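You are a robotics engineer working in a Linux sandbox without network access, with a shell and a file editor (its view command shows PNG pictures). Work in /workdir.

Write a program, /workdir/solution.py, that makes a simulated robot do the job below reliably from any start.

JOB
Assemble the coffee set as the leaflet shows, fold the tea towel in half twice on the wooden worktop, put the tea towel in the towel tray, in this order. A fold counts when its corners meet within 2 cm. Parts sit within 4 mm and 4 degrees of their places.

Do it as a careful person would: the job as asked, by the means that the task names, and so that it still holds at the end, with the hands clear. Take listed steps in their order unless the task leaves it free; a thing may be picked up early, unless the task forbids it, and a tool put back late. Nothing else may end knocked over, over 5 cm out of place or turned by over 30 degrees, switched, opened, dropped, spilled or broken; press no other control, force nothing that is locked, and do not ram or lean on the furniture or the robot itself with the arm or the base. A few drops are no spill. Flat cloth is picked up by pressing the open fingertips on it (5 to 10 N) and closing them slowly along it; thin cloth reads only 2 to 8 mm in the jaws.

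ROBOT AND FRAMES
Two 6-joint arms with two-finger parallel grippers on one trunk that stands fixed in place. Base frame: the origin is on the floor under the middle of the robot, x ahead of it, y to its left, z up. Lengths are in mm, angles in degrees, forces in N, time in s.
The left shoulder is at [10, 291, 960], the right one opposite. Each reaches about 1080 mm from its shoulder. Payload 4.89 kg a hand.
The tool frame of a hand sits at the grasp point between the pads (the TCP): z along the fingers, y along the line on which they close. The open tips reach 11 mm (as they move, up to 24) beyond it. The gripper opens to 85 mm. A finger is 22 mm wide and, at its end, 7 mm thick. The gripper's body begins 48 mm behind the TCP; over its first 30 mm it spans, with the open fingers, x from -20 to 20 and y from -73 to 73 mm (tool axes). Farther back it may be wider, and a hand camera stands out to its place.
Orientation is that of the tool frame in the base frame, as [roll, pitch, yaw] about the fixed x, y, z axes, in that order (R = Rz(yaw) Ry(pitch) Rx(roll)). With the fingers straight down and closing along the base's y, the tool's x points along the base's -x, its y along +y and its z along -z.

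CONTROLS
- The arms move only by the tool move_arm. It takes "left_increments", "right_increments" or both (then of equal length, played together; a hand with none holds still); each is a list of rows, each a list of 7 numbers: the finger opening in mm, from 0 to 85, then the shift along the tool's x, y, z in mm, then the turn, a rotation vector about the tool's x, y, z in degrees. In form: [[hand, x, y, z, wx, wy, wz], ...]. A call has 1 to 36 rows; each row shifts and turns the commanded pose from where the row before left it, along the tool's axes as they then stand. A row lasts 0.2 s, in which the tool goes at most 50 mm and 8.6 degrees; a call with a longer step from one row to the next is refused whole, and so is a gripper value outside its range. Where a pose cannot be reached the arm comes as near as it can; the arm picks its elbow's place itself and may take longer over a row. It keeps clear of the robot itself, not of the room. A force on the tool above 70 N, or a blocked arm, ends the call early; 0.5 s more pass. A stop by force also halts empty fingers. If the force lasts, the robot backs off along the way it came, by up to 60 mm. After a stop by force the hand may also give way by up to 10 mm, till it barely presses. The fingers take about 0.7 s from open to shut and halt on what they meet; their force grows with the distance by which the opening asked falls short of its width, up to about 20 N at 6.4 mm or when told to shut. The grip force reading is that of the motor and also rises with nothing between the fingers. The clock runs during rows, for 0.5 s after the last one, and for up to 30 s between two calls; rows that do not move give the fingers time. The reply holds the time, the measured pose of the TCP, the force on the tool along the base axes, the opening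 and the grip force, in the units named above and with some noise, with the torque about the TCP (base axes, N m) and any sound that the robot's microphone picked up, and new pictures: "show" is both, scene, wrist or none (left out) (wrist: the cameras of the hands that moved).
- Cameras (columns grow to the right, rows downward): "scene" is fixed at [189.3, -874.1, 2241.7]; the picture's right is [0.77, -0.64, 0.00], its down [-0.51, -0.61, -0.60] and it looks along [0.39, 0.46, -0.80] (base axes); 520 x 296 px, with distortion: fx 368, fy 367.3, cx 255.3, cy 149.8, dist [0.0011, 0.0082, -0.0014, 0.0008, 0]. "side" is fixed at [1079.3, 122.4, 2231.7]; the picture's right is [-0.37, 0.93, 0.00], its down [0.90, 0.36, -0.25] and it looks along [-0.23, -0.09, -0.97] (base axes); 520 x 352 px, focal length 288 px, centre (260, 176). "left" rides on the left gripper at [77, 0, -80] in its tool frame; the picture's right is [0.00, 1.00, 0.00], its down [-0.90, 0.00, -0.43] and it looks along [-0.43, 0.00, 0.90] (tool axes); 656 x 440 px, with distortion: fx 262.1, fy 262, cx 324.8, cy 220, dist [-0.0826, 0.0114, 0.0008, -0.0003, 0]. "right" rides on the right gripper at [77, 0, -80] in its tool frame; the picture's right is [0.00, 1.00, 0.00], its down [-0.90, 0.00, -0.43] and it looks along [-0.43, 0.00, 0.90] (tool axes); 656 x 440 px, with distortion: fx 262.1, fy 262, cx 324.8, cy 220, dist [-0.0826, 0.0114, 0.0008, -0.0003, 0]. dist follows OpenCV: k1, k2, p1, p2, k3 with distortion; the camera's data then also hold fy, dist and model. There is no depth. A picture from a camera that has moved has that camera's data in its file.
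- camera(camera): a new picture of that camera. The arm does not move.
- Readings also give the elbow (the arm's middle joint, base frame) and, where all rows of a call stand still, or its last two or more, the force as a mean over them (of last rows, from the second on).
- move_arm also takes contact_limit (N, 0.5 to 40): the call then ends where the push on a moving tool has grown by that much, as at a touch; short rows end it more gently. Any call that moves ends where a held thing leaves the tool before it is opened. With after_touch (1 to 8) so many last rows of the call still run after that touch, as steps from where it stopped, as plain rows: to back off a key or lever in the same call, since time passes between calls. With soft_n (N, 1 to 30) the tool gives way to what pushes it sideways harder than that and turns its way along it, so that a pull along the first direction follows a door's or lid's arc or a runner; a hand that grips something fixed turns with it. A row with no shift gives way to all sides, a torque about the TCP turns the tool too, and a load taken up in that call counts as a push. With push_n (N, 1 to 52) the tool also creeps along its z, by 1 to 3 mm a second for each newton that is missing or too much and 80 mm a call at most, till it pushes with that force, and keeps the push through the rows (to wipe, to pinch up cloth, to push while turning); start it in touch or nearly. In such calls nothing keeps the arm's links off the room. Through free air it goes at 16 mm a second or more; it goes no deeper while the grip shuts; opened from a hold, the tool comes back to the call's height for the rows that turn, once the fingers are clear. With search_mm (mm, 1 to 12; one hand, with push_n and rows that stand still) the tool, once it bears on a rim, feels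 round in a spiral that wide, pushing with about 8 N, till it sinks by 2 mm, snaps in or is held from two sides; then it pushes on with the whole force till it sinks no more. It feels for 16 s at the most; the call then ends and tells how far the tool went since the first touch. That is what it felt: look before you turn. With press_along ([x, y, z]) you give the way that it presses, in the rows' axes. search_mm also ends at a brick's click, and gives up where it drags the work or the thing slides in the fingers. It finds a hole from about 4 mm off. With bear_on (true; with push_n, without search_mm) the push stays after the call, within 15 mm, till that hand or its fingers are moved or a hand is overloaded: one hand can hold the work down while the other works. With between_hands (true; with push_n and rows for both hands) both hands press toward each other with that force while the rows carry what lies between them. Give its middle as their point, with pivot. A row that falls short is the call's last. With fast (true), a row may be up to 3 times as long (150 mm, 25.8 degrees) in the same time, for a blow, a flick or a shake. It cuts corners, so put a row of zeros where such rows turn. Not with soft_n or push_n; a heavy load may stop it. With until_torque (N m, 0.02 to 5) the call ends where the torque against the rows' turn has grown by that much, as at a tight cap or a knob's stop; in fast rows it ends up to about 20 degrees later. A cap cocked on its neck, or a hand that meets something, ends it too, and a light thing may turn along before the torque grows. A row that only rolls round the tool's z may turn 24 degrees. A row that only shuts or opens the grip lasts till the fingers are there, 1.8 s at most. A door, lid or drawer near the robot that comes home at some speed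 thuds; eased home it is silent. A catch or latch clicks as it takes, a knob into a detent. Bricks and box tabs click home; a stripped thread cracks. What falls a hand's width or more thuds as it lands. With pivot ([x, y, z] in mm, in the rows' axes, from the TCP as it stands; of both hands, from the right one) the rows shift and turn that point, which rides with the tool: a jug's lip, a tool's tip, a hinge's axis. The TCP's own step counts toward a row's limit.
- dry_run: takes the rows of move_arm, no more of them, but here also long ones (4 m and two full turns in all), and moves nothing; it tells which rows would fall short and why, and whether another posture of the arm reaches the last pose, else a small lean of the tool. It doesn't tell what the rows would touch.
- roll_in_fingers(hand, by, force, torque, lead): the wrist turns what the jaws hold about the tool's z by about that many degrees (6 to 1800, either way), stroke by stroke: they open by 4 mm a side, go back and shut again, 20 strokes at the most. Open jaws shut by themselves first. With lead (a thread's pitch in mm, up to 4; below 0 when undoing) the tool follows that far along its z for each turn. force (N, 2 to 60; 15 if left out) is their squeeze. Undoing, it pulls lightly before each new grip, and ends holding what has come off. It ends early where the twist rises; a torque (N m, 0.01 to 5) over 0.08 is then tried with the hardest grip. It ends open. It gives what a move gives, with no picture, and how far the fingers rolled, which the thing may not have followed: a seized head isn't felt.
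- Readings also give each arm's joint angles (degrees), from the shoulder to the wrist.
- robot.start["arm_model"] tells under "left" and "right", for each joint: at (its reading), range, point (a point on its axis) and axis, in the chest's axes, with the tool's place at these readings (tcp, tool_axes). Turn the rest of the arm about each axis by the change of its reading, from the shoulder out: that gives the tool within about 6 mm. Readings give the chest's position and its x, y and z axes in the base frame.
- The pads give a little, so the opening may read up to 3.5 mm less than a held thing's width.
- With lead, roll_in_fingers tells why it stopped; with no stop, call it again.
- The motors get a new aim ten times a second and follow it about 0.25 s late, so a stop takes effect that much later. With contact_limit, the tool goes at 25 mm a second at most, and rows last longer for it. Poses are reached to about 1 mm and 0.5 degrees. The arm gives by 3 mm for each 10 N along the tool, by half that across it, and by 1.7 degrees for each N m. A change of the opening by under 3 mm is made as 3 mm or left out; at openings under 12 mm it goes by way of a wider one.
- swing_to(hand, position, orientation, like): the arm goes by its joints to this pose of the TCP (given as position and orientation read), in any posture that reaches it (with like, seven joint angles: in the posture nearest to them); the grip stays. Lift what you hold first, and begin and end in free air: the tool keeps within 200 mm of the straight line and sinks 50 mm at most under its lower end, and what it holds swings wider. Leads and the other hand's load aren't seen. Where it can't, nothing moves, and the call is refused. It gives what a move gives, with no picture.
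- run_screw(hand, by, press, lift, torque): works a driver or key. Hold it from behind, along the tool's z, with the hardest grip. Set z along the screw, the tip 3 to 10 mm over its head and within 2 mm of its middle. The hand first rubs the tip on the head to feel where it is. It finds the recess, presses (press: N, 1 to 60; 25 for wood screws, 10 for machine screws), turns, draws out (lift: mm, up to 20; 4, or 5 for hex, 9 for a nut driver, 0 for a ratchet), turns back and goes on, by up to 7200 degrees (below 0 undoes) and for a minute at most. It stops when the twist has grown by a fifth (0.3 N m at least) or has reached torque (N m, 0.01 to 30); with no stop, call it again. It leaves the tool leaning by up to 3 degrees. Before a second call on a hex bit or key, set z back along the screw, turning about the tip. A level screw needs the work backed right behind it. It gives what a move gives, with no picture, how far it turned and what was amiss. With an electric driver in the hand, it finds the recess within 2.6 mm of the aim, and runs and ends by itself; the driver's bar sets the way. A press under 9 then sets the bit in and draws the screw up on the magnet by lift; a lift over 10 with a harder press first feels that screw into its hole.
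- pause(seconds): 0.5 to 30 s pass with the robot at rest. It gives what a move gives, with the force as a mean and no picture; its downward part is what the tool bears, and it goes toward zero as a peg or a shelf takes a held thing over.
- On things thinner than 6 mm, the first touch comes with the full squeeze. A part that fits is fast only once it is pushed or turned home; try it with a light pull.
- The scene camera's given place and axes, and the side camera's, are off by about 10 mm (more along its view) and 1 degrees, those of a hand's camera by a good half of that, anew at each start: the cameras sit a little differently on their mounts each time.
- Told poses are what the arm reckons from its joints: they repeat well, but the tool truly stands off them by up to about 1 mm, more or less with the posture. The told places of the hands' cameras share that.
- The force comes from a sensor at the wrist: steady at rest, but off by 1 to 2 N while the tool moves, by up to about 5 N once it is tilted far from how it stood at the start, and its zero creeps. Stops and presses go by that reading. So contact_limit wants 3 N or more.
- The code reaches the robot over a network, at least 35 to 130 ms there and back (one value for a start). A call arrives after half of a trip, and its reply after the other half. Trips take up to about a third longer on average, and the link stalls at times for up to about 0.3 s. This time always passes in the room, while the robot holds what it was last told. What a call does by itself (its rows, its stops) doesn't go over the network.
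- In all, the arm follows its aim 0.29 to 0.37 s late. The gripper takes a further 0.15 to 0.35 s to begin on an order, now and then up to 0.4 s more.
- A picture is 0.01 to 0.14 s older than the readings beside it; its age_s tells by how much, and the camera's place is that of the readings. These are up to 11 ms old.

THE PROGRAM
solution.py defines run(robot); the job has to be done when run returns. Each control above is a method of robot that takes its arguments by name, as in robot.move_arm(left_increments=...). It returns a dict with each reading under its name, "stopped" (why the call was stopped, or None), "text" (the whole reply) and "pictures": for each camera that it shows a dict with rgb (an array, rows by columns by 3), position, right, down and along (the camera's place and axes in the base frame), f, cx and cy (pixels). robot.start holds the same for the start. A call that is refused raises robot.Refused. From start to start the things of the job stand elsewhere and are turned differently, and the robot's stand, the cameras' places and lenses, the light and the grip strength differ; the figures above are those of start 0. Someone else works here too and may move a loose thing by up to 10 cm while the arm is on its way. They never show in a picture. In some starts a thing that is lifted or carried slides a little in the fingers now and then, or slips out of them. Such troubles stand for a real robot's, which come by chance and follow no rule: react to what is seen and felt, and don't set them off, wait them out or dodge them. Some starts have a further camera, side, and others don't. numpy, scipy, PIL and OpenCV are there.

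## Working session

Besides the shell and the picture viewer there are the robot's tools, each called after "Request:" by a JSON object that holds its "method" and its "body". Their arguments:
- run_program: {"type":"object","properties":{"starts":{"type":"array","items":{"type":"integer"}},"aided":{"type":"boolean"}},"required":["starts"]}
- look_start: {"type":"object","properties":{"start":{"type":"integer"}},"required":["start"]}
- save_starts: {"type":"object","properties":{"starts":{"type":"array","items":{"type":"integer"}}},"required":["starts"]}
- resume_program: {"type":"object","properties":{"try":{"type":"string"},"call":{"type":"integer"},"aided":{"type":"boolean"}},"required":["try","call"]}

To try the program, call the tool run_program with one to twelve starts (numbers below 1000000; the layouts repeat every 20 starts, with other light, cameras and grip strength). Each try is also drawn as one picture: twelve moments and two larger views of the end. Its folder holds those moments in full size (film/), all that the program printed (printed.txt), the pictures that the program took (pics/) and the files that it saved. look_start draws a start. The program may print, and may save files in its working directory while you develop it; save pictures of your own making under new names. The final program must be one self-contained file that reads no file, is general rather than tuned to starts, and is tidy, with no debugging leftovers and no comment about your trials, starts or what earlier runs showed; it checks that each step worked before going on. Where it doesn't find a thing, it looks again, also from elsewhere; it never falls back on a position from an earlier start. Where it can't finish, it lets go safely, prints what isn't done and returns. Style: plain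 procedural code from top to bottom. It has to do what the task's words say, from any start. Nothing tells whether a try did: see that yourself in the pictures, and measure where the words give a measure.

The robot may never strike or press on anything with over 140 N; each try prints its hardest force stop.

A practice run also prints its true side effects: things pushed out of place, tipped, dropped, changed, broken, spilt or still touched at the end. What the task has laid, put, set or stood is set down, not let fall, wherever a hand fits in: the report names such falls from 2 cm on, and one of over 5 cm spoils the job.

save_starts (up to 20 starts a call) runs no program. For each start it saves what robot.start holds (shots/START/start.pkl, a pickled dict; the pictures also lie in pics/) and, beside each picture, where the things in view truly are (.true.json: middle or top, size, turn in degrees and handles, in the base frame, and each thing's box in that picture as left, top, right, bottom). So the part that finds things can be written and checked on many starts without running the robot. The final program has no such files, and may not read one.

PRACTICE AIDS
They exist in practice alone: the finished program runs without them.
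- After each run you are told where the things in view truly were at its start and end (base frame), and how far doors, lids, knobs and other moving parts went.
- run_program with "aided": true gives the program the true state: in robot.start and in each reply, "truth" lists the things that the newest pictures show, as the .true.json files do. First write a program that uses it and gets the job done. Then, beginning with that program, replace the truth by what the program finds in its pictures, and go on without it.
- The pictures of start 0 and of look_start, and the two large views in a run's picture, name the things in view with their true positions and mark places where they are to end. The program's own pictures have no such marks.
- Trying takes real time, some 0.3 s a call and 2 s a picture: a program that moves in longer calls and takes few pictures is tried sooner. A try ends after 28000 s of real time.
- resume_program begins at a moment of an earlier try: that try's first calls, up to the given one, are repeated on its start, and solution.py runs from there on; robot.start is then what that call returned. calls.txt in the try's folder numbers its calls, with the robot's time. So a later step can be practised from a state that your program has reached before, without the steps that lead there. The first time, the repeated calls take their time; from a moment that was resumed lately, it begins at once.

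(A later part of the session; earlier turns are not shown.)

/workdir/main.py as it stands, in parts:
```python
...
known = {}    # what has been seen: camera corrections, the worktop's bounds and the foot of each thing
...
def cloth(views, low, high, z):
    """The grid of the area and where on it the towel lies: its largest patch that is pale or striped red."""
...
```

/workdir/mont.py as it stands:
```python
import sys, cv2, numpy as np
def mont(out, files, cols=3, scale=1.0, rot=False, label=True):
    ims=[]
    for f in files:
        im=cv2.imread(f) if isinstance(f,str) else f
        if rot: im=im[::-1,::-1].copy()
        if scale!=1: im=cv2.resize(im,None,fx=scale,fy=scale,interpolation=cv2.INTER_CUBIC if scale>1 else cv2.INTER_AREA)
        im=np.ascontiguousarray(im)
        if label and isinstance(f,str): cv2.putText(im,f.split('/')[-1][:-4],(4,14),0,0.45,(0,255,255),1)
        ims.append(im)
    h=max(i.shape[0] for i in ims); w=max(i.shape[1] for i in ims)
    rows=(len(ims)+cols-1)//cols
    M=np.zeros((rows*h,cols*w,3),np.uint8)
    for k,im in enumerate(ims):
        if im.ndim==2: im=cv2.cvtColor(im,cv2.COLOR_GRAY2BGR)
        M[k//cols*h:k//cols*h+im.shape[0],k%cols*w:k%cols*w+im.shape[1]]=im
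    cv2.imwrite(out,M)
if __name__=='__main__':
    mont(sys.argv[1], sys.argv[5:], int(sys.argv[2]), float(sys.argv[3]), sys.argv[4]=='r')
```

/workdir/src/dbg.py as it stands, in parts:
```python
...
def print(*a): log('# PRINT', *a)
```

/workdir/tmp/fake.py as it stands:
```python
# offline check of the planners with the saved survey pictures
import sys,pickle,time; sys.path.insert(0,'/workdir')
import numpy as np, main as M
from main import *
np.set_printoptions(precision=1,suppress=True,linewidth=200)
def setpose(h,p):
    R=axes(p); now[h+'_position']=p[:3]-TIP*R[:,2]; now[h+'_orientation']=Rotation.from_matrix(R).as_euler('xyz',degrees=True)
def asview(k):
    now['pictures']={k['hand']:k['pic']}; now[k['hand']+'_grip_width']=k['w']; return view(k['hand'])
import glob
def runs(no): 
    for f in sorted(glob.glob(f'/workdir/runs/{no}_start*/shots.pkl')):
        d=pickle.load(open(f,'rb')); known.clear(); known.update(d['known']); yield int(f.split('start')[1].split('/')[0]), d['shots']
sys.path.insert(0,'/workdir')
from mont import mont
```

Request:
{"method": "run_program", "body": {"starts": [0,2,6,15,20,22,26,35,40,42,46,55], "aided": true}}

```text
start 0: the program ran to its end; ended at 66 s after 23 calls; force stops 1, the hardest at 78 N; side effects: tea towel is still touched; picture: runs/022_start0/film.png
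truly, at the start (base frame, mm): serving board middle [790.0, -372.0, 916.0], turned -84.0 degrees; tasting glass middle [705.0, -215.0, 945.0], turned 51.0 degrees; filter saucer middle [912.0, -424.0, 919.0], turned -157.0 degrees; filter chamber middle [664.0, -522.0, 936.0], turned 176.0 degrees; filter press middle [765.0, -549.0, 930.0], turned -149.0 degrees; filter lid middle [666.0, -414.0, 923.0], turned 2.0 degrees; milk pot middle [814.0, -162.0, 932.0], turned -63.0 degrees; tea towel middle [883.0, 91.0, 911.0], its own corners [[720.0, -110.0, 911.0], [1021.0, -120.0, 911.0], [1039.0, 283.0, 911.0], [738.0, 292.0, 911.0]], 100% lying open; wooden worktop top [890.0, -9.0, 910.0], turned -90.0 degrees; towel tray top [823.0, 460.0, 914.0], turned -91.0 degrees
truly, at the end (base frame, mm): serving board middle [790.0, -372.0, 916.0], turned -84.0 degrees; tasting glass middle [705.0, -215.0, 945.0], turned 51.0 degrees; filter saucer middle [912.0, -424.0, 919.0], turned -157.0 degrees; filter chamber middle [664.0, -522.0, 936.0], turned 176.0 degrees; filter press middle [765.0, -549.0, 930.0], turned -149.0 degrees; filter lid middle [666.0, -414.0, 923.0], turned 2.0 degrees; milk pot middle [814.0, -162.0, 932.0], turned -63.0 degrees; tea towel middle [887.0, 85.0, 912.0], its own corners [[745.0, -124.0, 911.0], [998.0, -124.0, 911.0], [1039.0, 276.0, 911.0], [737.0, 279.0, 911.0]], 96% lying open; wooden worktop top [890.0, -9.0, 910.0], turned -90.0 degrees; towel tray top [823.0, 460.0, 914.0], turned -91.0 degrees; top sink unit drawer middle [822.0, -154.0, 777.0], slid to 0.0 (shut 0.0, open 475.0); coffee set leaflet middle [1074.0, -345.0, 1043.0], turned -90.0 degrees; second sink unit drawer middle [822.0, -154.0, 633.0], slid to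 0.0 (shut 0.0, open 475.0); washing-up liquid middle [1120.0, 380.0, 1022.0], turned -90.0 degrees
truly, parts that move: top sink unit drawer slides from 0 (shut) to 475 (open) mm: 0 at the start, 0 to 0 on the way, 0 at the end; second sink unit drawer slides from 0 (shut) to 475 (open) mm: 0 at the start, 0 to 0 on the way, 0 at the end

start 2: the program ran to its end; ended at 73 s after 22 calls; force stops 1, the hardest at 77 N; side effects: tea towel is still touched; picture: runs/022_start2/film.png
truly, at the start (base frame, mm): serving board middle [737.0, -395.0, 916.0], turned -85.0 degrees; tasting glass middle [905.0, -456.0, 945.0], turned 89.0 degrees; filter saucer middle [837.0, -570.0, 919.0], turned -160.0 degrees; filter chamber middle [891.0, -311.0, 936.0], turned -90.0 degrees; filter press middle [638.0, -535.0, 930.0], turned -180.0 degrees; filter lid middle [624.0, -246.0, 923.0], turned 11.0 degrees; milk pot middle [862.0, -215.0, 932.0], turned -155.0 degrees; tea towel middle [817.0, 44.0, 911.0], its own corners [[659.0, -161.0, 911.0], [961.0, -163.0, 911.0], [968.0, 240.0, 911.0], [667.0, 241.0, 911.0]], 100% lying open; wooden worktop top [890.0, -59.0, 910.0], turned -90.0 degrees; towel tray top [803.0, 401.0, 914.0], turned -89.0 degrees
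truly, at the end (base frame, mm): serving board middle [737.0, -395.0, 916.0], turned -85.0 degrees; tasting glass middle [905.0, -456.0, 945.0], turned 89.0 degrees; filter saucer middle [837.0, -570.0, 919.0], turned -160.0 degrees; filter chamber middle [891.0, -311.0, 936.0], turned -90.0 degrees; filter press middle [638.0, -535.0, 930.0], turned -180.0 degrees; filter lid middle [624.0, -246.0, 923.0], turned 11.0 degrees; milk pot middle [862.0, -215.0, 932.0], turned -155.0 degrees; tea towel middle [822.0, 40.0, 911.0], its own corners [[668.0, -166.0, 911.0], [952.0, -155.0, 912.0], [976.0, 231.0, 911.0], [674.0, 237.0, 911.0]], 98% lying open; wooden worktop top [890.0, -59.0, 910.0], turned -90.0 degrees; towel tray top [803.0, 401.0, 914.0], turned -89.0 degrees; top sink unit drawer middle [822.0, -204.0, 777.0], slid to 0.0 (shut 0.0, open 475.0); coffee set leaflet middle [1073.0, -397.0, 1043.0], turned -90.0 degrees; second sink unit drawer middle [822.0, -204.0, 633.0], slid to 0.0 (shut 0.0, open 475.0); washing-up liquid middle [1120.0, 330.0, 1022.0], turned -90.0 degrees; towel tray middle [803.0, 401.0, 925.0], turned -89.0 degrees
truly, parts that move: top sink unit drawer slides from 0 (shut) to 475 (open) mm: 0 at the start, 0 to 0 on the way, 0 at the end; tap spout turns from 0 (shut) to 60 (open) degrees: 0 at the start, 0 to 0 on the way, 0 at the end; second sink unit drawer slides from 0 (shut) to 475 (open) mm: 0 at the start, 0 to 0 on the way, 0 at the end

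start 6: the program ran to its end; ended at 66 s after 22 calls; force stops 1, the hardest at 71 N; side effects: none; picture: runs/022_start6/film.png
truly, at the start (base frame, mm): serving board middle [795.0, -364.0, 916.0], turned -99.0 degrees; tasting glass middle [906.0, -289.0, 945.0], turned -164.0 degrees; filter saucer middle [816.0, -512.0, 919.0], turned 9.0 degrees; filter chamber middle [808.0, -159.0, 936.0], turned 131.0 degrees; filter press middle [692.0, -501.0, 931.0], turned 27.0 degrees; filter lid middle [898.0, -374.0, 923.0], turned -174.0 degrees; milk pot middle [658.0, -427.0, 932.0], turned -5.0 degrees; tea towel middle [870.0, 101.0, 911.0], its own corners [[712.0, -104.0, 911.0], [1013.0, -107.0, 911.0], [1022.0, 296.0, 911.0], [721.0, 298.0, 911.0]], 100% lying open; wooden worktop top [890.0, -9.0, 910.0], turned -90.0 degrees; towel tray top [762.0, 459.0, 914.0], turned -91.0 degrees
truly, at the end (base frame, mm): serving board middle [795.0, -364.0, 916.0], turned -99.0 degrees; tasting glass middle [906.0, -289.0, 945.0], turned -164.0 degrees; filter saucer middle [816.0, -512.0, 919.0], turned 9.0 degrees; filter chamber middle [808.0, -159.0, 936.0], turned 131.0 degrees; filter press middle [692.0, -501.0, 931.0], turned 27.0 degrees; filter lid middle [898.0, -374.0, 923.0], turned -174.0 degrees; milk pot middle [658.0, -427.0, 932.0], turned -5.0 degrees; tea towel middle [870.0, 101.0, 911.0], its own corners [[712.0, -104.0, 911.0], [1013.0, -107.0, 911.0], [1022.0, 296.0, 911.0], [721.0, 298.0, 911.0]], 100% lying open; wooden worktop top [890.0, -9.0, 910.0], turned -90.0 degrees; towel tray top [762.0, 459.0, 914.0], turned -91.0 degrees; towel tray middle [762.0, 459.0, 925.0], turned -91.0 degrees; top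 sink unit drawer middle [822.0, -154.0, 777.0], slid to 0.0 (shut 0.0, open 475.0); washing-up liquid middle [1120.0, 380.0, 1022.0], turned -90.0 degrees; second sink unit drawer middle [822.0, -154.0, 633.0], slid to 0.0 (shut 0.0, open 475.0); coffee set leaflet middle [1074.0, -345.0, 1043.0], turned -90.0 degrees
truly, parts that move: top sink unit drawer slides from 0 (shut) to 475 (open) mm: 0 at the start, 0 to 0 on the way, 0 at the end; second sink unit drawer slides from 0 (shut) to 475 (open) mm: 0 at the start, 0 to 0 on the way, 0 at the end

start 15: the program ran to its end; ended at 60 s after 20 calls; force stops 1, the hardest at 87 N; side effects: tea towel is still touched; picture: runs/022_start15/film.png
truly, at the start (base frame, mm): serving board middle [884.0, -240.0, 916.0], turned 105.0 degrees; tasting glass middle [661.0, -336.0, 945.0], turned 40.0 degrees; filter saucer middle [879.0, -547.0, 919.0], turned -64.0 degrees; filter chamber middle [902.0, -427.0, 936.0], turned -100.0 degrees; filter press middle [779.0, -416.0, 930.0], turned -161.0 degrees; filter lid middle [757.0, -214.0, 923.0], turned 54.0 degrees; milk pot middle [671.0, -425.0, 932.0], turned 17.0 degrees; tea towel middle [870.0, 101.0, 911.0], its own corners [[712.0, -104.0, 911.0], [1013.0, -107.0, 911.0], [1022.0, 296.0, 911.0], [721.0, 298.0, 911.0]], 100% lying open; wooden worktop top [890.0, -9.0, 910.0], turned -90.0 degrees; towel tray top [777.0, 450.0, 914.0], turned -93.0 degrees; towel tray middle [777.0, 450.0, 925.0], turned -93.0 degrees
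truly, at the end (base frame, mm): serving board middle [884.0, -240.0, 916.0], turned 105.0 degrees; tasting glass middle [661.0, -336.0, 945.0], turned 40.0 degrees; filter saucer middle [879.0, -547.0, 919.0], turned -64.0 degrees; filter chamber middle [902.0, -427.0, 936.0], turned -100.0 degrees; filter press middle [779.0, -416.0, 930.0], turned -161.0 degrees; filter lid middle [757.0, -214.0, 923.0], turned 54.0 degrees; milk pot middle [671.0, -425.0, 932.0], turned 17.0 degrees; tea towel middle [870.0, 102.0, 911.0], its own corners [[713.0, -102.0, 911.0], [1013.0, -105.0, 911.0], [1022.0, 297.0, 911.0], [721.0, 298.0, 911.0]], 100% lying open; wooden worktop top [890.0, -9.0, 910.0], turned -90.0 degrees; towel tray top [777.0, 450.0, 914.0], turned -93.0 degrees; towel tray middle [777.0, 450.0, 925.0], turned -93.0 degrees; washing-up liquid middle [1120.0, 380.0, 1022.0], turned -90.0 degrees; top sink unit drawer middle [822.0, -154.0, 777.0], slid to 0.0 (shut 0.0, open 475.0); second sink unit drawer middle [822.0, -154.0, 633.0], slid to 0.0 (shut 0.0, open 475.0)
truly, parts that move: top sink unit drawer slides from 0 (shut) to 475 (open) mm: 0 at the start, 0 to 0 on the way, 0 at the end; second sink unit drawer slides from 0 (shut) to 475 (open) mm: 0 at the start, 0 to 0 on the way, 0 at the end

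start 20: the program ran to its end; ended at 68 s after 22 calls; force stops 1, the hardest at 76 N; side effects: none; picture: runs/022_start20/film.png
truly, at the start (base frame, mm): serving board middle [790.0, -372.0, 916.0], turned -84.0 degrees; tasting glass middle [705.0, -215.0, 945.0], turned 51.0 degrees; filter saucer middle [912.0, -424.0, 919.0], turned -157.0 degrees; filter chamber middle [664.0, -522.0, 936.0], turned 176.0 degrees; filter press middle [765.0, -549.0, 930.0], turned -149.0 degrees; filter lid middle [666.0, -414.0, 923.0], turned 2.0 degrees; milk pot middle [814.0, -162.0, 932.0], turned -63.0 degrees; tea towel middle [883.0, 91.0, 911.0], its own corners [[720.0, -110.0, 911.0], [1021.0, -120.0, 911.0], [1039.0, 283.0, 911.0], [738.0, 292.0, 911.0]], 100% lying open; wooden worktop top [890.0, -9.0, 910.0], turned -90.0 degrees; towel tray top [823.0, 460.0, 914.0], turned -91.0 degrees
truly, at the end (base frame, mm): serving board middle [790.0, -372.0, 916.0], turned -84.0 degrees; tasting glass middle [705.0, -215.0, 945.0], turned 51.0 degrees; filter saucer middle [912.0, -424.0, 919.0], turned -157.0 degrees; filter chamber middle [664.0, -522.0, 936.0], turned 176.0 degrees; filter press middle [765.0, -549.0, 930.0], turned -149.0 degrees; filter lid middle [666.0, -414.0, 923.0], turned 2.0 degrees; milk pot middle [814.0, -162.0, 932.0], turned -63.0 degrees; tea towel middle [883.0, 91.0, 911.0], its own corners [[720.0, -110.0, 911.0], [1021.0, -120.0, 911.0], [1039.0, 283.0, 911.0], [738.0, 292.0, 911.0]], 100% lying open; wooden worktop top [890.0, -9.0, 910.0], turned -90.0 degrees; towel tray top [823.0, 460.0, 914.0], turned -91.0 degrees; towel tray middle [823.0, 460.0, 925.0], turned -91.0 degrees;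 top sink unit drawer middle [822.0, -154.0, 777.0], slid to 0.0 (shut 0.0, open 475.0); washing-up liquid middle [1120.0, 380.0, 1022.0], turned -90.0 degrees; second sink unit drawer middle [822.0, -154.0, 633.0], slid to 0.0 (shut 0.0, open 475.0); coffee set leaflet middle [1074.0, -345.0, 1043.0], turned -90.0 degrees
truly, parts that move: top sink unit drawer slides from 0 (shut) to 475 (open) mm: 0 at the start, 0 to 0 on the way, 0 at the end; second sink unit drawer slides from 0 (shut) to 475 (open) mm: 0 at the start, 0 to 0 on the way, 0 at the end

start 22: the program ran to its end; ended at 71 s after 22 calls; force stops 1, the hardest at 84 N; side effects: tea towel is still touched; picture: runs/022_start22/film.png
truly, at the start (base frame, mm): serving board middle [737.0, -395.0, 916.0], turned -85.0 degrees; tasting glass middle [905.0, -456.0, 945.0], turned 89.0 degrees; filter saucer middle [837.0, -570.0, 919.0], turned -160.0 degrees; filter chamber middle [891.0, -311.0, 936.0], turned -90.0 degrees; filter press middle [638.0, -535.0, 930.0], turned -180.0 degrees; filter lid middle [624.0, -246.0, 923.0], turned 11.0 degrees; milk pot middle [862.0, -215.0, 932.0], turned -155.0 degrees; tea towel middle [817.0, 44.0, 911.0], its own corners [[659.0, -161.0, 911.0], [961.0, -163.0, 911.0], [968.0, 240.0, 911.0], [667.0, 241.0, 911.0]], 100% lying open; wooden worktop top [890.0, -59.0, 910.0], turned -90.0 degrees; towel tray top [803.0, 401.0, 914.0], turned -89.0 degrees
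truly, at the end (base frame, mm): serving board middle [737.0, -395.0, 916.0], turned -85.0 degrees; tasting glass middle [905.0, -456.0, 945.0], turned 89.0 degrees; filter saucer middle [837.0, -570.0, 919.0], turned -160.0 degrees; filter chamber middle [891.0, -311.0, 936.0], turned -90.0 degrees; filter press middle [638.0, -535.0, 930.0], turned -180.0 degrees; filter lid middle [624.0, -246.0, 923.0], turned 11.0 degrees; milk pot middle [862.0, -215.0, 932.0], turned -155.0 degrees; tea towel middle [823.0, 40.0, 912.0], its own corners [[675.0, -170.0, 911.0], [951.0, -155.0, 912.0], [970.0, 236.0, 911.0], [668.0, 234.0, 911.0]], 99% lying open; wooden worktop top [890.0, -59.0, 910.0], turned -90.0 degrees; towel tray top [803.0, 401.0, 914.0], turned -89.0 degrees; top sink unit drawer middle [822.0, -204.0, 777.0], slid to 0.0 (shut 0.0, open 475.0); coffee set leaflet middle [1073.0, -397.0, 1043.0], turned -90.0 degrees; second sink unit drawer middle [822.0, -204.0, 633.0], slid to 0.0 (shut 0.0, open 475.0); washing-up liquid middle [1120.0, 330.0, 1022.0], turned -90.0 degrees; towel tray middle [803.0, 401.0, 925.0], turned -89.0 degrees
truly, parts that move: top sink unit drawer slides from 0 (shut) to 475 (open) mm: 0 at the start, 0 to 0 on the way, 0 at the end; tap spout turns from 0 (shut) to 60 (open) degrees: 0 at the start, 0 to 0 on the way, 0 at the end; second sink unit drawer slides from 0 (shut) to 475 (open) mm: 0 at the start, 0 to 0 on the way, 0 at the end

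start 26: the program ran to its end; ended at 68 s after 22 calls; force stops 1, the hardest at 87 N; side effects: none; picture: runs/022_start26/film.png
truly, at the start (base frame, mm): serving board middle [795.0, -364.0, 916.0], turned -99.0 degrees; tasting glass middle [906.0, -289.0, 945.0], turned -164.0 degrees; filter saucer middle [816.0, -512.0, 919.0], turned 9.0 degrees; filter chamber middle [808.0, -159.0, 936.0], turned 131.0 degrees; filter press middle [692.0, -501.0, 931.0], turned 27.0 degrees; filter lid middle [898.0, -374.0, 923.0], turned -174.0 degrees; milk pot middle [658.0, -427.0, 932.0], turned -5.0 degrees; tea towel middle [870.0, 101.0, 911.0], its own corners [[712.0, -104.0, 911.0], [1013.0, -107.0, 911.0], [1022.0, 296.0, 911.0], [721.0, 298.0, 911.0]], 100% lying open; wooden worktop top [890.0, -9.0, 910.0], turned -90.0 degrees; towel tray top [762.0, 459.0, 914.0], turned -91.0 degrees
truly, at the end (base frame, mm): serving board middle [795.0, -364.0, 916.0], turned -99.0 degrees; tasting glass middle [906.0, -289.0, 945.0], turned -164.0 degrees; filter saucer middle [816.0, -512.0, 919.0], turned 9.0 degrees; filter chamber middle [808.0, -159.0, 936.0], turned 131.0 degrees; filter press middle [692.0, -501.0, 931.0], turned 27.0 degrees; filter lid middle [898.0, -374.0, 923.0], turned -174.0 degrees; milk pot middle [658.0, -427.0, 932.0], turned -5.0 degrees; tea towel middle [870.0, 101.0, 911.0], its own corners [[712.0, -104.0, 911.0], [1013.0, -107.0, 911.0], [1022.0, 296.0, 911.0], [721.0, 298.0, 911.0]], 100% lying open; wooden worktop top [890.0, -9.0, 910.0], turned -90.0 degrees; towel tray top [762.0, 459.0, 914.0], turned -91.0 degrees; towel tray middle [762.0, 459.0, 925.0], turned -91.0 degrees;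 top sink unit drawer middle [822.0, -154.0, 777.0], slid to 0.0 (shut 0.0, open 475.0); washing-up liquid middle [1120.0, 380.0, 1022.0], turned -90.0 degrees; second sink unit drawer middle [822.0, -154.0, 633.0], slid to 0.0 (shut 0.0, open 475.0); coffee set leaflet middle [1074.0, -345.0, 1043.0], turned -90.0 degrees
truly, parts that move: top sink unit drawer slides from 0 (shut) to 475 (open) mm: 0 at the start, 0 to 0 on the way, 0 at the end; second sink unit drawer slides from 0 (shut) to 475 (open) mm: 0 at the start, 0 to 0 on the way, 0 at the end

start 35: the program ran to its end; ended at 63 s after 22 calls; force stops 1, the hardest at 77 N; side effects: none; picture: runs/022_start35/film.png
truly, at the start (base frame, mm): serving board middle [884.0, -240.0, 916.0], turned 105.0 degrees; tasting glass middle [661.0, -336.0, 945.0], turned 40.0 degrees; filter saucer middle [879.0, -547.0, 919.0], turned -64.0 degrees; filter chamber middle [902.0, -427.0, 936.0], turned -100.0 degrees; filter press middle [779.0, -416.0, 930.0], turned -161.0 degrees; filter lid middle [757.0, -214.0, 923.0], turned 54.0 degrees; milk pot middle [671.0, -425.0, 932.0], turned 17.0 degrees; tea towel middle [870.0, 101.0, 911.0], its own corners [[712.0, -104.0, 911.0], [1013.0, -107.0, 911.0], [1022.0, 296.0, 911.0], [721.0, 298.0, 911.0]], 100% lying open; wooden worktop top [890.0, -9.0, 910.0], turned -90.0 degrees; towel tray top [777.0, 450.0, 914.0], turned -93.0 degrees
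truly, at the end (base frame, mm): serving board middle [884.0, -240.0, 916.0], turned 105.0 degrees; tasting glass middle [661.0, -336.0, 945.0], turned 40.0 degrees; filter saucer middle [879.0, -547.0, 919.0], turned -64.0 degrees; filter chamber middle [902.0, -427.0, 936.0], turned -100.0 degrees; filter press middle [779.0, -416.0, 930.0], turned -161.0 degrees; filter lid middle [757.0, -214.0, 923.0], turned 54.0 degrees; milk pot middle [671.0, -425.0, 932.0], turned 17.0 degrees; tea towel middle [870.0, 101.0, 911.0], its own corners [[712.0, -104.0, 911.0], [1013.0, -107.0, 911.0], [1022.0, 296.0, 911.0], [721.0, 298.0, 911.0]], 100% lying open; wooden worktop top [890.0, -9.0, 910.0], turned -90.0 degrees; towel tray top [777.0, 450.0, 914.0], turned -93.0 degrees; towel tray middle [777.0, 450.0, 925.0], turned -93.0 degrees; top sink unit drawer middle [822.0, -154.0, 777.0], slid to 0.0 (shut 0.0, open 475.0); washing-up liquid middle [1120.0, 380.0, 1022.0], turned -90.0 degrees; second sink unit drawer middle [822.0, -154.0, 633.0], slid to 0.0 (shut 0.0, open 475.0); coffee set leaflet middle [1080.0, -354.0, 1043.0], turned -90.0 degrees
truly, parts that move: top sink unit drawer slides from 0 (shut) to 475 (open) mm: 0 at the start, 0 to 0 on the way, 0 at the end; second sink unit drawer slides from 0 (shut) to 475 (open) mm: 0 at the start, 0 to 0 on the way, 0 at the end

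start 40: the program ran to its end; ended at 72 s after 23 calls; force stops 1, the hardest at 78 N; side effects: tea towel is still touched; picture: runs/022_start40/film.png
truly, at the start (base frame, mm): serving board middle [790.0, -372.0, 916.0], turned -84.0 degrees; tasting glass middle [705.0, -215.0, 945.0], turned 51.0 degrees; filter saucer middle [912.0, -424.0, 919.0], turned -157.0 degrees; filter chamber middle [664.0, -522.0, 936.0], turned 176.0 degrees; filter press middle [765.0, -549.0, 930.0], turned -149.0 degrees; filter lid middle [666.0, -414.0, 923.0], turned 2.0 degrees; milk pot middle [814.0, -162.0, 932.0], turned -63.0 degrees; tea towel middle [883.0, 91.0, 911.0], its own corners [[720.0, -110.0, 911.0], [1021.0, -120.0, 911.0], [1039.0, 283.0, 911.0], [738.0, 292.0, 911.0]], 100% lying open; wooden worktop top [890.0, -9.0, 910.0], turned -90.0 degrees; towel tray top [823.0, 460.0, 914.0], turned -91.0 degrees
truly, at the end (base frame, mm): serving board middle [790.0, -372.0, 916.0], turned -84.0 degrees; tasting glass middle [705.0, -215.0, 945.0], turned 51.0 degrees; filter saucer middle [912.0, -424.0, 919.0], turned -157.0 degrees; filter chamber middle [664.0, -522.0, 936.0], turned 176.0 degrees; filter press middle [765.0, -549.0, 930.0], turned -149.0 degrees; filter lid middle [666.0, -414.0, 923.0], turned 2.0 degrees; milk pot middle [814.0, -162.0, 932.0], turned -63.0 degrees; tea towel middle [889.0, 83.0, 912.0], its own corners [[739.0, -114.0, 911.0], [1007.0, -117.0, 911.0], [1044.0, 268.0, 911.0], [743.0, 278.0, 911.0]], 92% lying open; wooden worktop top [890.0, -9.0, 910.0], turned -90.0 degrees; towel tray top [823.0, 460.0, 914.0], turned -91.0 degrees; top sink unit drawer middle [822.0, -154.0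, 777.0], slid to 0.0 (shut 0.0, open 475.0); coffee set leaflet middle [1074.0, -345.0, 1043.0], turned -90.0 degrees; second sink unit drawer middle [822.0, -154.0, 633.0], slid to 0.0 (shut 0.0, open 475.0); washing-up liquid middle [1120.0, 380.0, 1022.0], turned -90.0 degrees
truly, parts that move: top sink unit drawer slides from 0 (shut) to 475 (open) mm: 0 at the start, 0 to 0 on the way, 0 at the end; second sink unit drawer slides from 0 (shut) to 475 (open) mm: 0 at the start, 0 to 0 on the way, 0 at the end

start 42: the program ran to its end; ended at 75 s after 22 calls; force stops 1, the hardest at 81 N; side effects: tea towel is still touched; picture: runs/022_start42/film.png
truly, at the start (base frame, mm): serving board middle [737.0, -395.0, 916.0], turned -85.0 degrees; tasting glass middle [905.0, -456.0, 945.0], turned 89.0 degrees; filter saucer middle [837.0, -570.0, 919.0], turned -160.0 degrees; filter chamber middle [891.0, -311.0, 936.0], turned -90.0 degrees; filter press middle [638.0, -535.0, 930.0], turned -180.0 degrees; filter lid middle [624.0, -246.0, 923.0], turned 11.0 degrees; milk pot middle [862.0, -215.0, 932.0], turned -155.0 degrees; tea towel middle [817.0, 44.0, 911.0], its own corners [[659.0, -161.0, 911.0], [961.0, -163.0, 911.0], [968.0, 240.0, 911.0], [667.0, 241.0, 911.0]], 100% lying open; wooden worktop top [890.0, -59.0, 910.0], turned -90.0 degrees; towel tray top [803.0, 401.0, 914.0], turned -89.0 degrees
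truly, at the end (base frame, mm): serving board middle [737.0, -395.0, 916.0], turned -85.0 degrees; tasting glass middle [905.0, -456.0, 945.0], turned 89.0 degrees; filter saucer middle [837.0, -570.0, 919.0], turned -160.0 degrees; filter chamber middle [891.0, -311.0, 936.0], turned -90.0 degrees; filter press middle [638.0, -535.0, 930.0], turned -180.0 degrees; filter lid middle [624.0, -246.0, 923.0], turned 11.0 degrees; milk pot middle [862.0, -215.0, 932.0], turned -155.0 degrees; tea towel middle [824.0, 41.0, 911.0], its own corners [[675.0, -168.0, 911.0], [951.0, -154.0, 911.0], [971.0, 239.0, 911.0], [670.0, 234.0, 911.0]], 98% lying open; wooden worktop top [890.0, -59.0, 910.0], turned -90.0 degrees; towel tray top [803.0, 401.0, 914.0], turned -89.0 degrees; top sink unit drawer middle [822.0, -204.0, 777.0], slid to 0.0 (shut 0.0, open 475.0); coffee set leaflet middle [1073.0, -397.0, 1043.0], turned -90.0 degrees; second sink unit drawer middle [822.0, -204.0, 633.0], slid to 0.0 (shut 0.0, open 475.0); washing-up liquid middle [1120.0, 330.0, 1022.0], turned -90.0 degrees; towel tray middle [803.0, 401.0, 925.0], turned -89.0 degrees
truly, parts that move: top sink unit drawer slides from 0 (shut) to 475 (open) mm: 0 at the start, 0 to 0 on the way, 0 at the end; tap spout turns from 0 (shut) to 60 (open) degrees: 0 at the start, 0 to 0 on the way, 0 at the end; second sink unit drawer slides from 0 (shut) to 475 (open) mm: 0 at the start, 0 to 0 on the way, 0 at the end

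start 46: the program ran to its end; ended at 66 s after 22 calls; force stops 1, the hardest at 70 N; side effects: none; picture: runs/022_start46/film.png
truly, at the start (base frame, mm): serving board middle [795.0, -364.0, 916.0], turned -99.0 degrees; tasting glass middle [906.0, -289.0, 945.0], turned -164.0 degrees; filter saucer middle [816.0, -512.0, 919.0], turned 9.0 degrees; filter chamber middle [808.0, -159.0, 936.0], turned 131.0 degrees; filter press middle [692.0, -501.0, 931.0], turned 27.0 degrees; filter lid middle [898.0, -374.0, 923.0], turned -174.0 degrees; milk pot middle [658.0, -427.0, 932.0], turned -5.0 degrees; tea towel middle [870.0, 101.0, 911.0], its own corners [[712.0, -104.0, 911.0], [1013.0, -107.0, 911.0], [1022.0, 296.0, 911.0], [721.0, 298.0, 911.0]], 100% lying open; wooden worktop top [890.0, -9.0, 910.0], turned -90.0 degrees; towel tray top [762.0, 459.0, 914.0], turned -91.0 degrees
truly, at the end (base frame, mm): serving board middle [795.0, -364.0, 916.0], turned -99.0 degrees; tasting glass middle [906.0, -289.0, 945.0], turned -164.0 degrees; filter saucer middle [816.0, -512.0, 919.0], turned 9.0 degrees; filter chamber middle [808.0, -159.0, 936.0], turned 131.0 degrees; filter press middle [692.0, -501.0, 931.0], turned 27.0 degrees; filter lid middle [898.0, -374.0, 923.0], turned -174.0 degrees; milk pot middle [658.0, -427.0, 932.0], turned -5.0 degrees; tea towel middle [870.0, 101.0, 911.0], its own corners [[712.0, -104.0, 911.0], [1013.0, -107.0, 911.0], [1022.0, 296.0, 911.0], [721.0, 298.0, 911.0]], 100% lying open; wooden worktop top [890.0, -9.0, 910.0], turned -90.0 degrees; towel tray top [762.0, 459.0, 914.0], turned -91.0 degrees; towel tray middle [762.0, 459.0, 925.0], turned -91.0 degrees;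 washing-up liquid middle [1120.0, 380.0, 1022.0], turned -90.0 degrees; top sink unit drawer middle [822.0, -154.0, 777.0], slid to 0.0 (shut 0.0, open 475.0); second sink unit drawer middle [822.0, -154.0, 633.0], slid to 0.0 (shut 0.0, open 475.0); coffee set leaflet middle [1074.0, -345.0, 1043.0], turned -90.0 degrees
truly, parts that move: top sink unit drawer slides from 0 (shut) to 475 (open) mm: 0 at the start, 0 to 0 on the way, 0 at the end; second sink unit drawer slides from 0 (shut) to 475 (open) mm: 0 at the start, 0 to 0 on the way, 0 at the end

start 55: the program ran to its end; ended at 67 s after 22 calls; force stops 1, the hardest at 78 N; side effects: none; picture: runs/022_start55/film.png
truly, at the start (base frame, mm): serving board middle [884.0, -240.0, 916.0], turned 105.0 degrees; tasting glass middle [661.0, -336.0, 945.0], turned 40.0 degrees; filter saucer middle [879.0, -547.0, 919.0], turned -64.0 degrees; filter chamber middle [902.0, -427.0, 936.0], turned -100.0 degrees; filter press middle [779.0, -416.0, 930.0], turned -161.0 degrees; filter lid middle [757.0, -214.0, 923.0], turned 54.0 degrees; milk pot middle [671.0, -425.0, 932.0], turned 17.0 degrees; tea towel middle [870.0, 101.0, 911.0], its own corners [[712.0, -104.0, 911.0], [1013.0, -107.0, 911.0], [1022.0, 296.0, 911.0], [721.0, 298.0, 911.0]], 100% lying open; wooden worktop top [890.0, -9.0, 910.0], turned -90.0 degrees; towel tray top [777.0, 450.0, 914.0], turned -93.0 degrees
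truly, at the end (base frame, mm): serving board middle [884.0, -240.0, 916.0], turned 105.0 degrees; tasting glass middle [661.0, -336.0, 945.0], turned 40.0 degrees; filter saucer middle [879.0, -547.0, 919.0], turned -64.0 degrees; filter chamber middle [902.0, -427.0, 936.0], turned -100.0 degrees; filter press middle [779.0, -416.0, 930.0], turned -161.0 degrees; filter lid middle [757.0, -214.0, 923.0], turned 54.0 degrees; milk pot middle [671.0, -425.0, 932.0], turned 17.0 degrees; tea towel middle [870.0, 101.0, 911.0], its own corners [[712.0, -104.0, 911.0], [1013.0, -107.0, 911.0], [1022.0, 296.0, 911.0], [721.0, 298.0, 911.0]], 100% lying open; wooden worktop top [890.0, -9.0, 910.0], turned -90.0 degrees; towel tray top [777.0, 450.0, 914.0], turned -93.0 degrees; towel tray middle [777.0, 450.0, 925.0], turned -93.0 degrees; top sink unit drawer middle [822.0, -154.0, 777.0], slid to 0.0 (shut 0.0, open 475.0); washing-up liquid middle [1120.0, 380.0, 1022.0], turned -90.0 degrees; second sink unit drawer middle [822.0, -154.0, 633.0], slid to 0.0 (shut 0.0, open 475.0); coffee set leaflet middle [1080.0, -354.0, 1043.0], turned -90.0 degrees
truly, parts that move: top sink unit drawer slides from 0 (shut) to 475 (open) mm: 0 at the start, 0 to 0 on the way, 0 at the end; second sink unit drawer slides from 0 (shut) to 475 (open) mm: 0 at the start, 0 to 0 on the way, 0 at the end
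```

```bash
cd /workdir; grep -v find_part runs/022_start0/log.txt | cut -c1-420;  grep -v find_part runs/022_start6/log.txt | cut -c1-420; grep -n "def tipq" -A6 lib0.py lib1.py; grep -n "def settle" -A12 lib0.py lib1.py;  grep -n "def pinchd" -A16 lib0.py lib1.py
```

```text
  18.4 # survey -> [D,D,D,D,D,D] cpu 0.3 
  18.4 # calibrate -> True cpu 3.1 ('[ 4.6  1.8  4.2  0.   0.2 -0. ]', '[ 3.5  0.3  3.7 -0.6  0.1  0.5]')
  18.4 # find_front_edge -> 574.00 cpu 0.1 [890.0, -9.0, 910.0]
  18.4 # find_board -> True cpu 0.9 
  18.4 # find_leaflet -> 976.00 cpu 0.0 [1074.0, -345.0, 1043.0]
  18.4 # find_tray -> [[822.2 461.1 910. ],-1.27] cpu 0.1 
  35.3 # see_towel -> [[ 578.  -86.  912.]
 [ 966. -112.  912.]
 [ 966.   39.  912.]
 [ 577.   35.  912.]] cpu 0.2 TRUE (720,-110,1) (1021,-120,1) (1039,283,1) (738,292,1)
  38.5   play  False stopped in row 12 (left hand): the force on the tool passed its limit at 78 N (the readings are from after the stop) (hand on the other arm); the commanded pose is now the measured one ('left', '[ 638.    66.2 1089.6    0.9  -12.5   90. ]', 'to', '[607.   5. 914.   0.   0.  90.]', 'F', [1.4, 1.0, -1.4], 'w', 0.0) ('right', '[ 639.4  -83.2 1088.7    1.    11.9  -90.1]', 'to', '[608. -56. 914.   0.
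  51.0   play see_towel  False None ('left', '[ 762.   320.7 1113.8   -0.3    1.9   90. ]', 'to', '[ 764.  320. 1106.    0.    0.   90.]', 'F', [-0.2, 0.0, -0.1], 'w', 85.3) ('right', '[ 763.  -136.5 1106.5   -0.1   -2.1  -90. ]', 'to', '[ 764. -137. 1106.    0.    0.  -90.]', 'F', [0.0, 0.4, -0.1], 'w', 85.3)
  51.0 # see_towel -> [[ 578.  -84.  912.]
 [ 966. -112.  912.]
 [ 966.   29.  912.]
 [ 577.   26.  912.]] cpu 0.2 TRUE (720,-110,1) (1021,-120,1) (1039,283,1) (738,292,1)
  55.2   play fold_forward  False None ('left', '[921.3  20.6 967.5   0.5 -33.   90. ]', 'to', '[962.   13.  920.2   0.  -34.   90. ]', 'F', [0.2, -1.0, 0.0], 'w', 36.3) ('right', '[931.2 -96.1 958.    0.1  33.9 -89.8]', 'to', '[962.  -96.  920.2   0.   34.  -90. ]', 'F', [-0.2, 1.4, 1.0], 'w', 36.3)
  66.1 # pinch [left,right] 36 -> True cpu 0.0 [1.7, 2.1]
  66.1 # PRINT Not done: row 1 steps farther than a row can; nothing moved
  66.1 # over
  17.9 # survey -> [D,D,D,D,D,D] cpu 0.3 
  17.9 # calibrate -> True cpu 3.3 ('[ -1.1   4.9 -14.6  -0.   -0.1  -0.2]', '[ 0.5 -3.6 -1.  -0.1 -0.3 -0.1]')
  17.9 # find_front_edge -> 574.00 cpu 0.2 [890.0, -9.0, 910.0]
  17.9 # find_board -> True cpu 0.9 
  17.9 # find_leaflet -> 978.50 cpu 0.0 [1074.0, -345.0, 1043.0]
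  17.9 # find_tray -> [[761.8 459.4 910. ],-1.47] cpu 0.1 
  34.9 # see_towel -> [[578. 172. 912.]
 [968. 144. 912.]
 [968. 297. 912.]
 [579. 280. 912.]] cpu 0.2 TRUE (712,-104,1) (1013,-107,1) (1022,296,1) (721,298,1)
  38.0   play  False stopped in row 12 (left hand): the force on the tool passed its limit at 71 N (the readings are from after the stop) (hand on the other arm); the commanded pose is now the measured one ('left', '[ 629.2  266.8 1087.9   -0.3   -7.7   90.5]', 'to', '[609. 250. 914.   0.   0.  90.]', 'F', [-1.1, 0.1, 1.8], 'w', 0.0) ('right', '[ 633.2  155.2 1116.8    2.     8.7  -88.6]', 'to', '[608. 202. 914.   0.
  54.1   play see_towel  False None ('left', '[ 765.4  317.7 1116.5    0.4    1.3   89.8]', 'to', '[ 764.  320. 1106.    0.    0.   90.]', 'F', [-0.3, -0.5, 0.3], 'w', 85.3) ('right', '[ 764.  -136.5 1104.5    0.    -1.2  -89.9]', 'to', '[ 764. -137. 1106.    0.    0.  -90.]', 'F', [0.2, 0.5, -0.2], 'w', 85.3)
  54.1 # see_towel -> [[578. 166. 912.]
 [968. 142. 912.]
 [968. 297. 912.]
 [577. 272. 912.]] cpu 0.2 TRUE (712,-104,1) (1013,-107,1) (1022,296,1) (721,298,1)
  56.6   play fold_forward  False None ('left', '[ 852.6  297.9 1033.4    0.1  -18.3   89.6]', 'to', '[964.  281.  920.2   0.  -34.   90. ]', 'F', [-0.9, 0.0, 1.5], 'w', 36.4) ('right', '[ 845.4   15.2 1033.     0.2   16.9  -90.2]', 'to', '[964.  158.  920.2   0.   34.  -90. ]', 'F', [0.6, 0.3, -0.9], 'w', 36.0)
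  65.6 # pinch [left,right] 36 -> False cpu 0.0 [0.0, 0.0]
  65.6 # fold_forward -> False cpu 0.0 
  65.6 # PRINT Not done: no grip
  65.6 # over
lib0.py:278:def tipq(p, Q):
lib0.py-279-    # TCP for a fingertip corner at p
lib0.py-280-    t = np.degrees(np.arccos(-Q[2,2]))
lib0.py-281-    return p - Q[:,2]*24 + V(0, 0, 11*np.sin(np.radians(t))), Q
lib0.py-282-def midfold2(o=56, gl=20, gr=128, push=8, off=0, top=208, drag=50, opn=30, tl=8, tr=42, zend=14, hands=2):
lib0.py-283-    H = ['left', 'right'][:hands]
lib0.py-284-    Q = {'left': ori(0, tl), 'right': ori(0, tr)}
--
lib1.py:93:def tipq(p, Q):
lib1.py-94-    t = np.degrees(np.arccos(np.clip(-Q[2,2], -1, 1)))
lib1.py-95-    return p - Q[:,2]*24 + V(0, 0, 11*np.sin(np.radians(t))), Q
lib1.py-96-def edge_x(): return truth()['wooden worktop']['top'][0]-315
lib1.py-97-def settle(H, opening, push=8):
lib1.py-98-    for _ in range(4):
lib1.py-99-        r = still(H, [opening]*4, push_n=push)
lib0.py:323:def settle(H, opening, push=8):
lib0.py-324-    for _ in range(4):
lib0.py-325-        r = still(H, [opening]*4, push_n=push)
lib0.py-326-        if all(r[h+'_force'][2] > push-3 for h in H): break
lib0.py-327-    return r
lib0.py-328-def pinchd(H, opening, push=8, show='none', n=6, shift=None):
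lib0.py-329-    settle(H, opening, push)
lib0.py-330-    g = list(np.linspace(opening, 0, n+1))[1:] + [0]*4
lib0.py-331-    P = {}
lib0.py-332-    for h in H:
lib0.py-333-        p, R = pose(h)
lib0.py-334-        s = V(0,0,0) if shift is None else shift
lib0.py-335-        P[h] = [(p + s*(opening-g[k])/2 + R[:,0]*0.15*(-1)**k, R) for k in range(len(g))]
--
lib1.py:97:def settle(H, opening, push=8):
lib1.py-98-    for _ in range(4):
lib1.py-99-        r = still(H, [opening]*4, push_n=push)
lib1.py-100-        if all(r[h+'_force'][2] > push-3 for h in H): break
lib1.py-101-    return r
lib1.py-102-def pinchd(H, opening, push=8, show='none', n=6, shift=None):
lib1.py-103-    settle(H, opening, push)
lib1.py-104-    g = list(np.linspace(opening, 0, n+1))[1:] + [0]*4
lib1.py-105-    P = {}
lib1.py-106-    for h in H:
lib1.py-107-        p, R = pose(h)
lib1.py-108-        s = V(0,0,0) if shift is None else shift
lib1.py-109-        P[h] = [(p + s*(opening-g[k])/2 + R[:,0]*0.15*(-1)**k, R) for k in range(len(g))]
lib0.py:328:def pinchd(H, opening, push=8, show='none', n=6, shift=None):
lib0.py-329-    settle(H, opening, push)
lib0.py-330-    g = list(np.linspace(opening, 0, n+1))[1:] + [0]*4
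lib0.py-331-    P = {}
lib0.py-332-    for h in H:
lib0.py-333-        p, R = pose(h)
lib0.py-334-        s = V(0,0,0) if shift is None else shift
lib0.py-335-        P[h] = [(p + s*(opening-g[k])/2 + R[:,0]*0.15*(-1)**k, R) for k in range(len(g))]
lib0.py-336-    r = play(P, {h: g for h in H}, push_n=push, show=show); st('pinch', *H)
lib0.py-337-    return r
lib0.py-338-def tow2(tag):
lib0.py-339-    t = truth()['tea towel']
lib0.py-340-    c = np.array(t['own_corners'])
lib0.py-341-    d = {f'{a}{b}': np.linalg.norm((c[a]-c[b])[:2]) for a, b in [(0,1),(3,2),(0,3),(1,2),(0,2),(1,3)]}
lib0.py-342-    f = lambda a, b: '(%+d,%+d,%d)' % (*(c[a]-c[b])[:2], c[a][2]-910)
lib0.py-343-    if d['03'] > 300: rel = 'c1%s c3(%d,%d,%d) c2-c3%s' % (f(1,0), c[3][0]-edge_x(), c[3][1], c[3][2]-910, f(2,3))
lib0.py-344-    else: rel = ' '.join('c%d%s' % (k, f(k,0)) for k in (1, 2, 3))
--
lib1.py:102:def pinchd(H, opening, push=8, show='none', n=6, shift=None):
lib1.py-103-    settle(H, opening, push)
lib1.py-104-    g = list(np.linspace(opening, 0, n+1))[1:] + [0]*4
lib1.py-105-    P = {}
lib1.py-106-    for h in H:
lib1.py-107-        p, R = pose(h)
lib1.py-108-        s = V(0,0,0) if shift is None else shift
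lib1.py-109-        P[h] = [(p + s*(opening-g[k])/2 + R[:,0]*0.15*(-1)**k, R) for k in range(len(g))]
lib1.py-110-    r = play(P, {h: g for h in H}, push_n=push, show=show); st('pinch', *H)
lib1.py-111-    return r
lib1.py-112-def tow2(tag):
lib1.py-113-    t = truth()['tea towel']
lib1.py-114-    c = np.array(t['own_corners'])
lib1.py-115-    d = {f'{a}{b}': np.linalg.norm((c[a]-c[b])[:2]) for a, b in [(0,1),(3,2),(0,3),(1,2),(0,2),(1,3)]}
lib1.py-116-    f = lambda a, b: '(%+d,%+d,%d)' % (*(c[a]-c[b])[:2], c[a][2]-910)
lib1.py-117-    if d['03'] > 300: rel = 'c1%s c3(%d,%d,%d) c2-c3%s' % (f(1,0), c[3][0]-edge_x(), c[3][1], c[3][2]-910, f(2,3))
lib1.py-118-    else: rel = ' '.join('c%d%s' % (k, f(k,0)) for k in (1, 2, 3))
```

```bash
cd /workdir; cat tmp/t12.py; cat > tmp/t13.py <<'EOF'
from fake import *
ims=[]
for no,shots in runs('022'):
    if no not in (0,6,2): continue
    print(no, known['towel'], known['tray'])
    vs=[asview(k) for k in shots if k['tag'].startswith('see_towel')][:2]
    ims+= [v['rgb'] for v in vs]
    P,m=cloth(vs,(530,-280),(1100,450),912)
    ims.append(np.dstack([m[::-1,::-1]*255]*3).astype(np.uint8))
for i,im in enumerate(ims): cv2.imwrite(f'/workdir/tmp/i{i}.png', cv2.resize(im[...,::-1],(656,440)))
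EOF
cd tmp; python3 t13.py; cd ..; python3 mont.py tmp/m.png 3 0.7 n tmp/i[0-8].png
```

```text
import sys; sys.path.insert(0,'tmp')
from fake import *
for s,sh in runs('021'):
    vs=[asview(k) for k in sh[:10]]; T=sh[9]['truth']; t=T['towel tray']; t0=time.time()
    tr=find_tray(vs); known['tray']=tr
    c=outline(*cloth(vs,(known['edge']+5,-400),(known['leaflet']-10,tr[0][1]),TABLE+2))
    print(s,(tr[0]-t.get('top',t.get('centre')))[:2],'%.1f'%(tr[1]-((t['yaw']+45)%90-45)),(c-T['tea towel']['own_corners'])[[0,3],:2].ravel(),'%.1f'%(time.time()-t0))
0 [[ 722. -108.  912.]
 [ 966. -111.  912.]
 [ 966.  285.  912.]
 [ 738.  291.  912.]] (array([822.2, 461.1, 910. ]), -1.2730331420898438)
2 [[ 660. -158.  912.]
 [ 961. -160.  912.]
 [ 966.  240.  912.]
 [ 669.  240.  912.]] (array([801.4, 402.1, 910. ]), 1.456358551979065)
6 [[ 714. -102.  912.]
 [ 968.  -94.  912.]
 [ 968.  297.  912.]
 [ 724.  299.  912.]] (array([761.8, 459.4, 910. ]), -1.4688034057617188)
```

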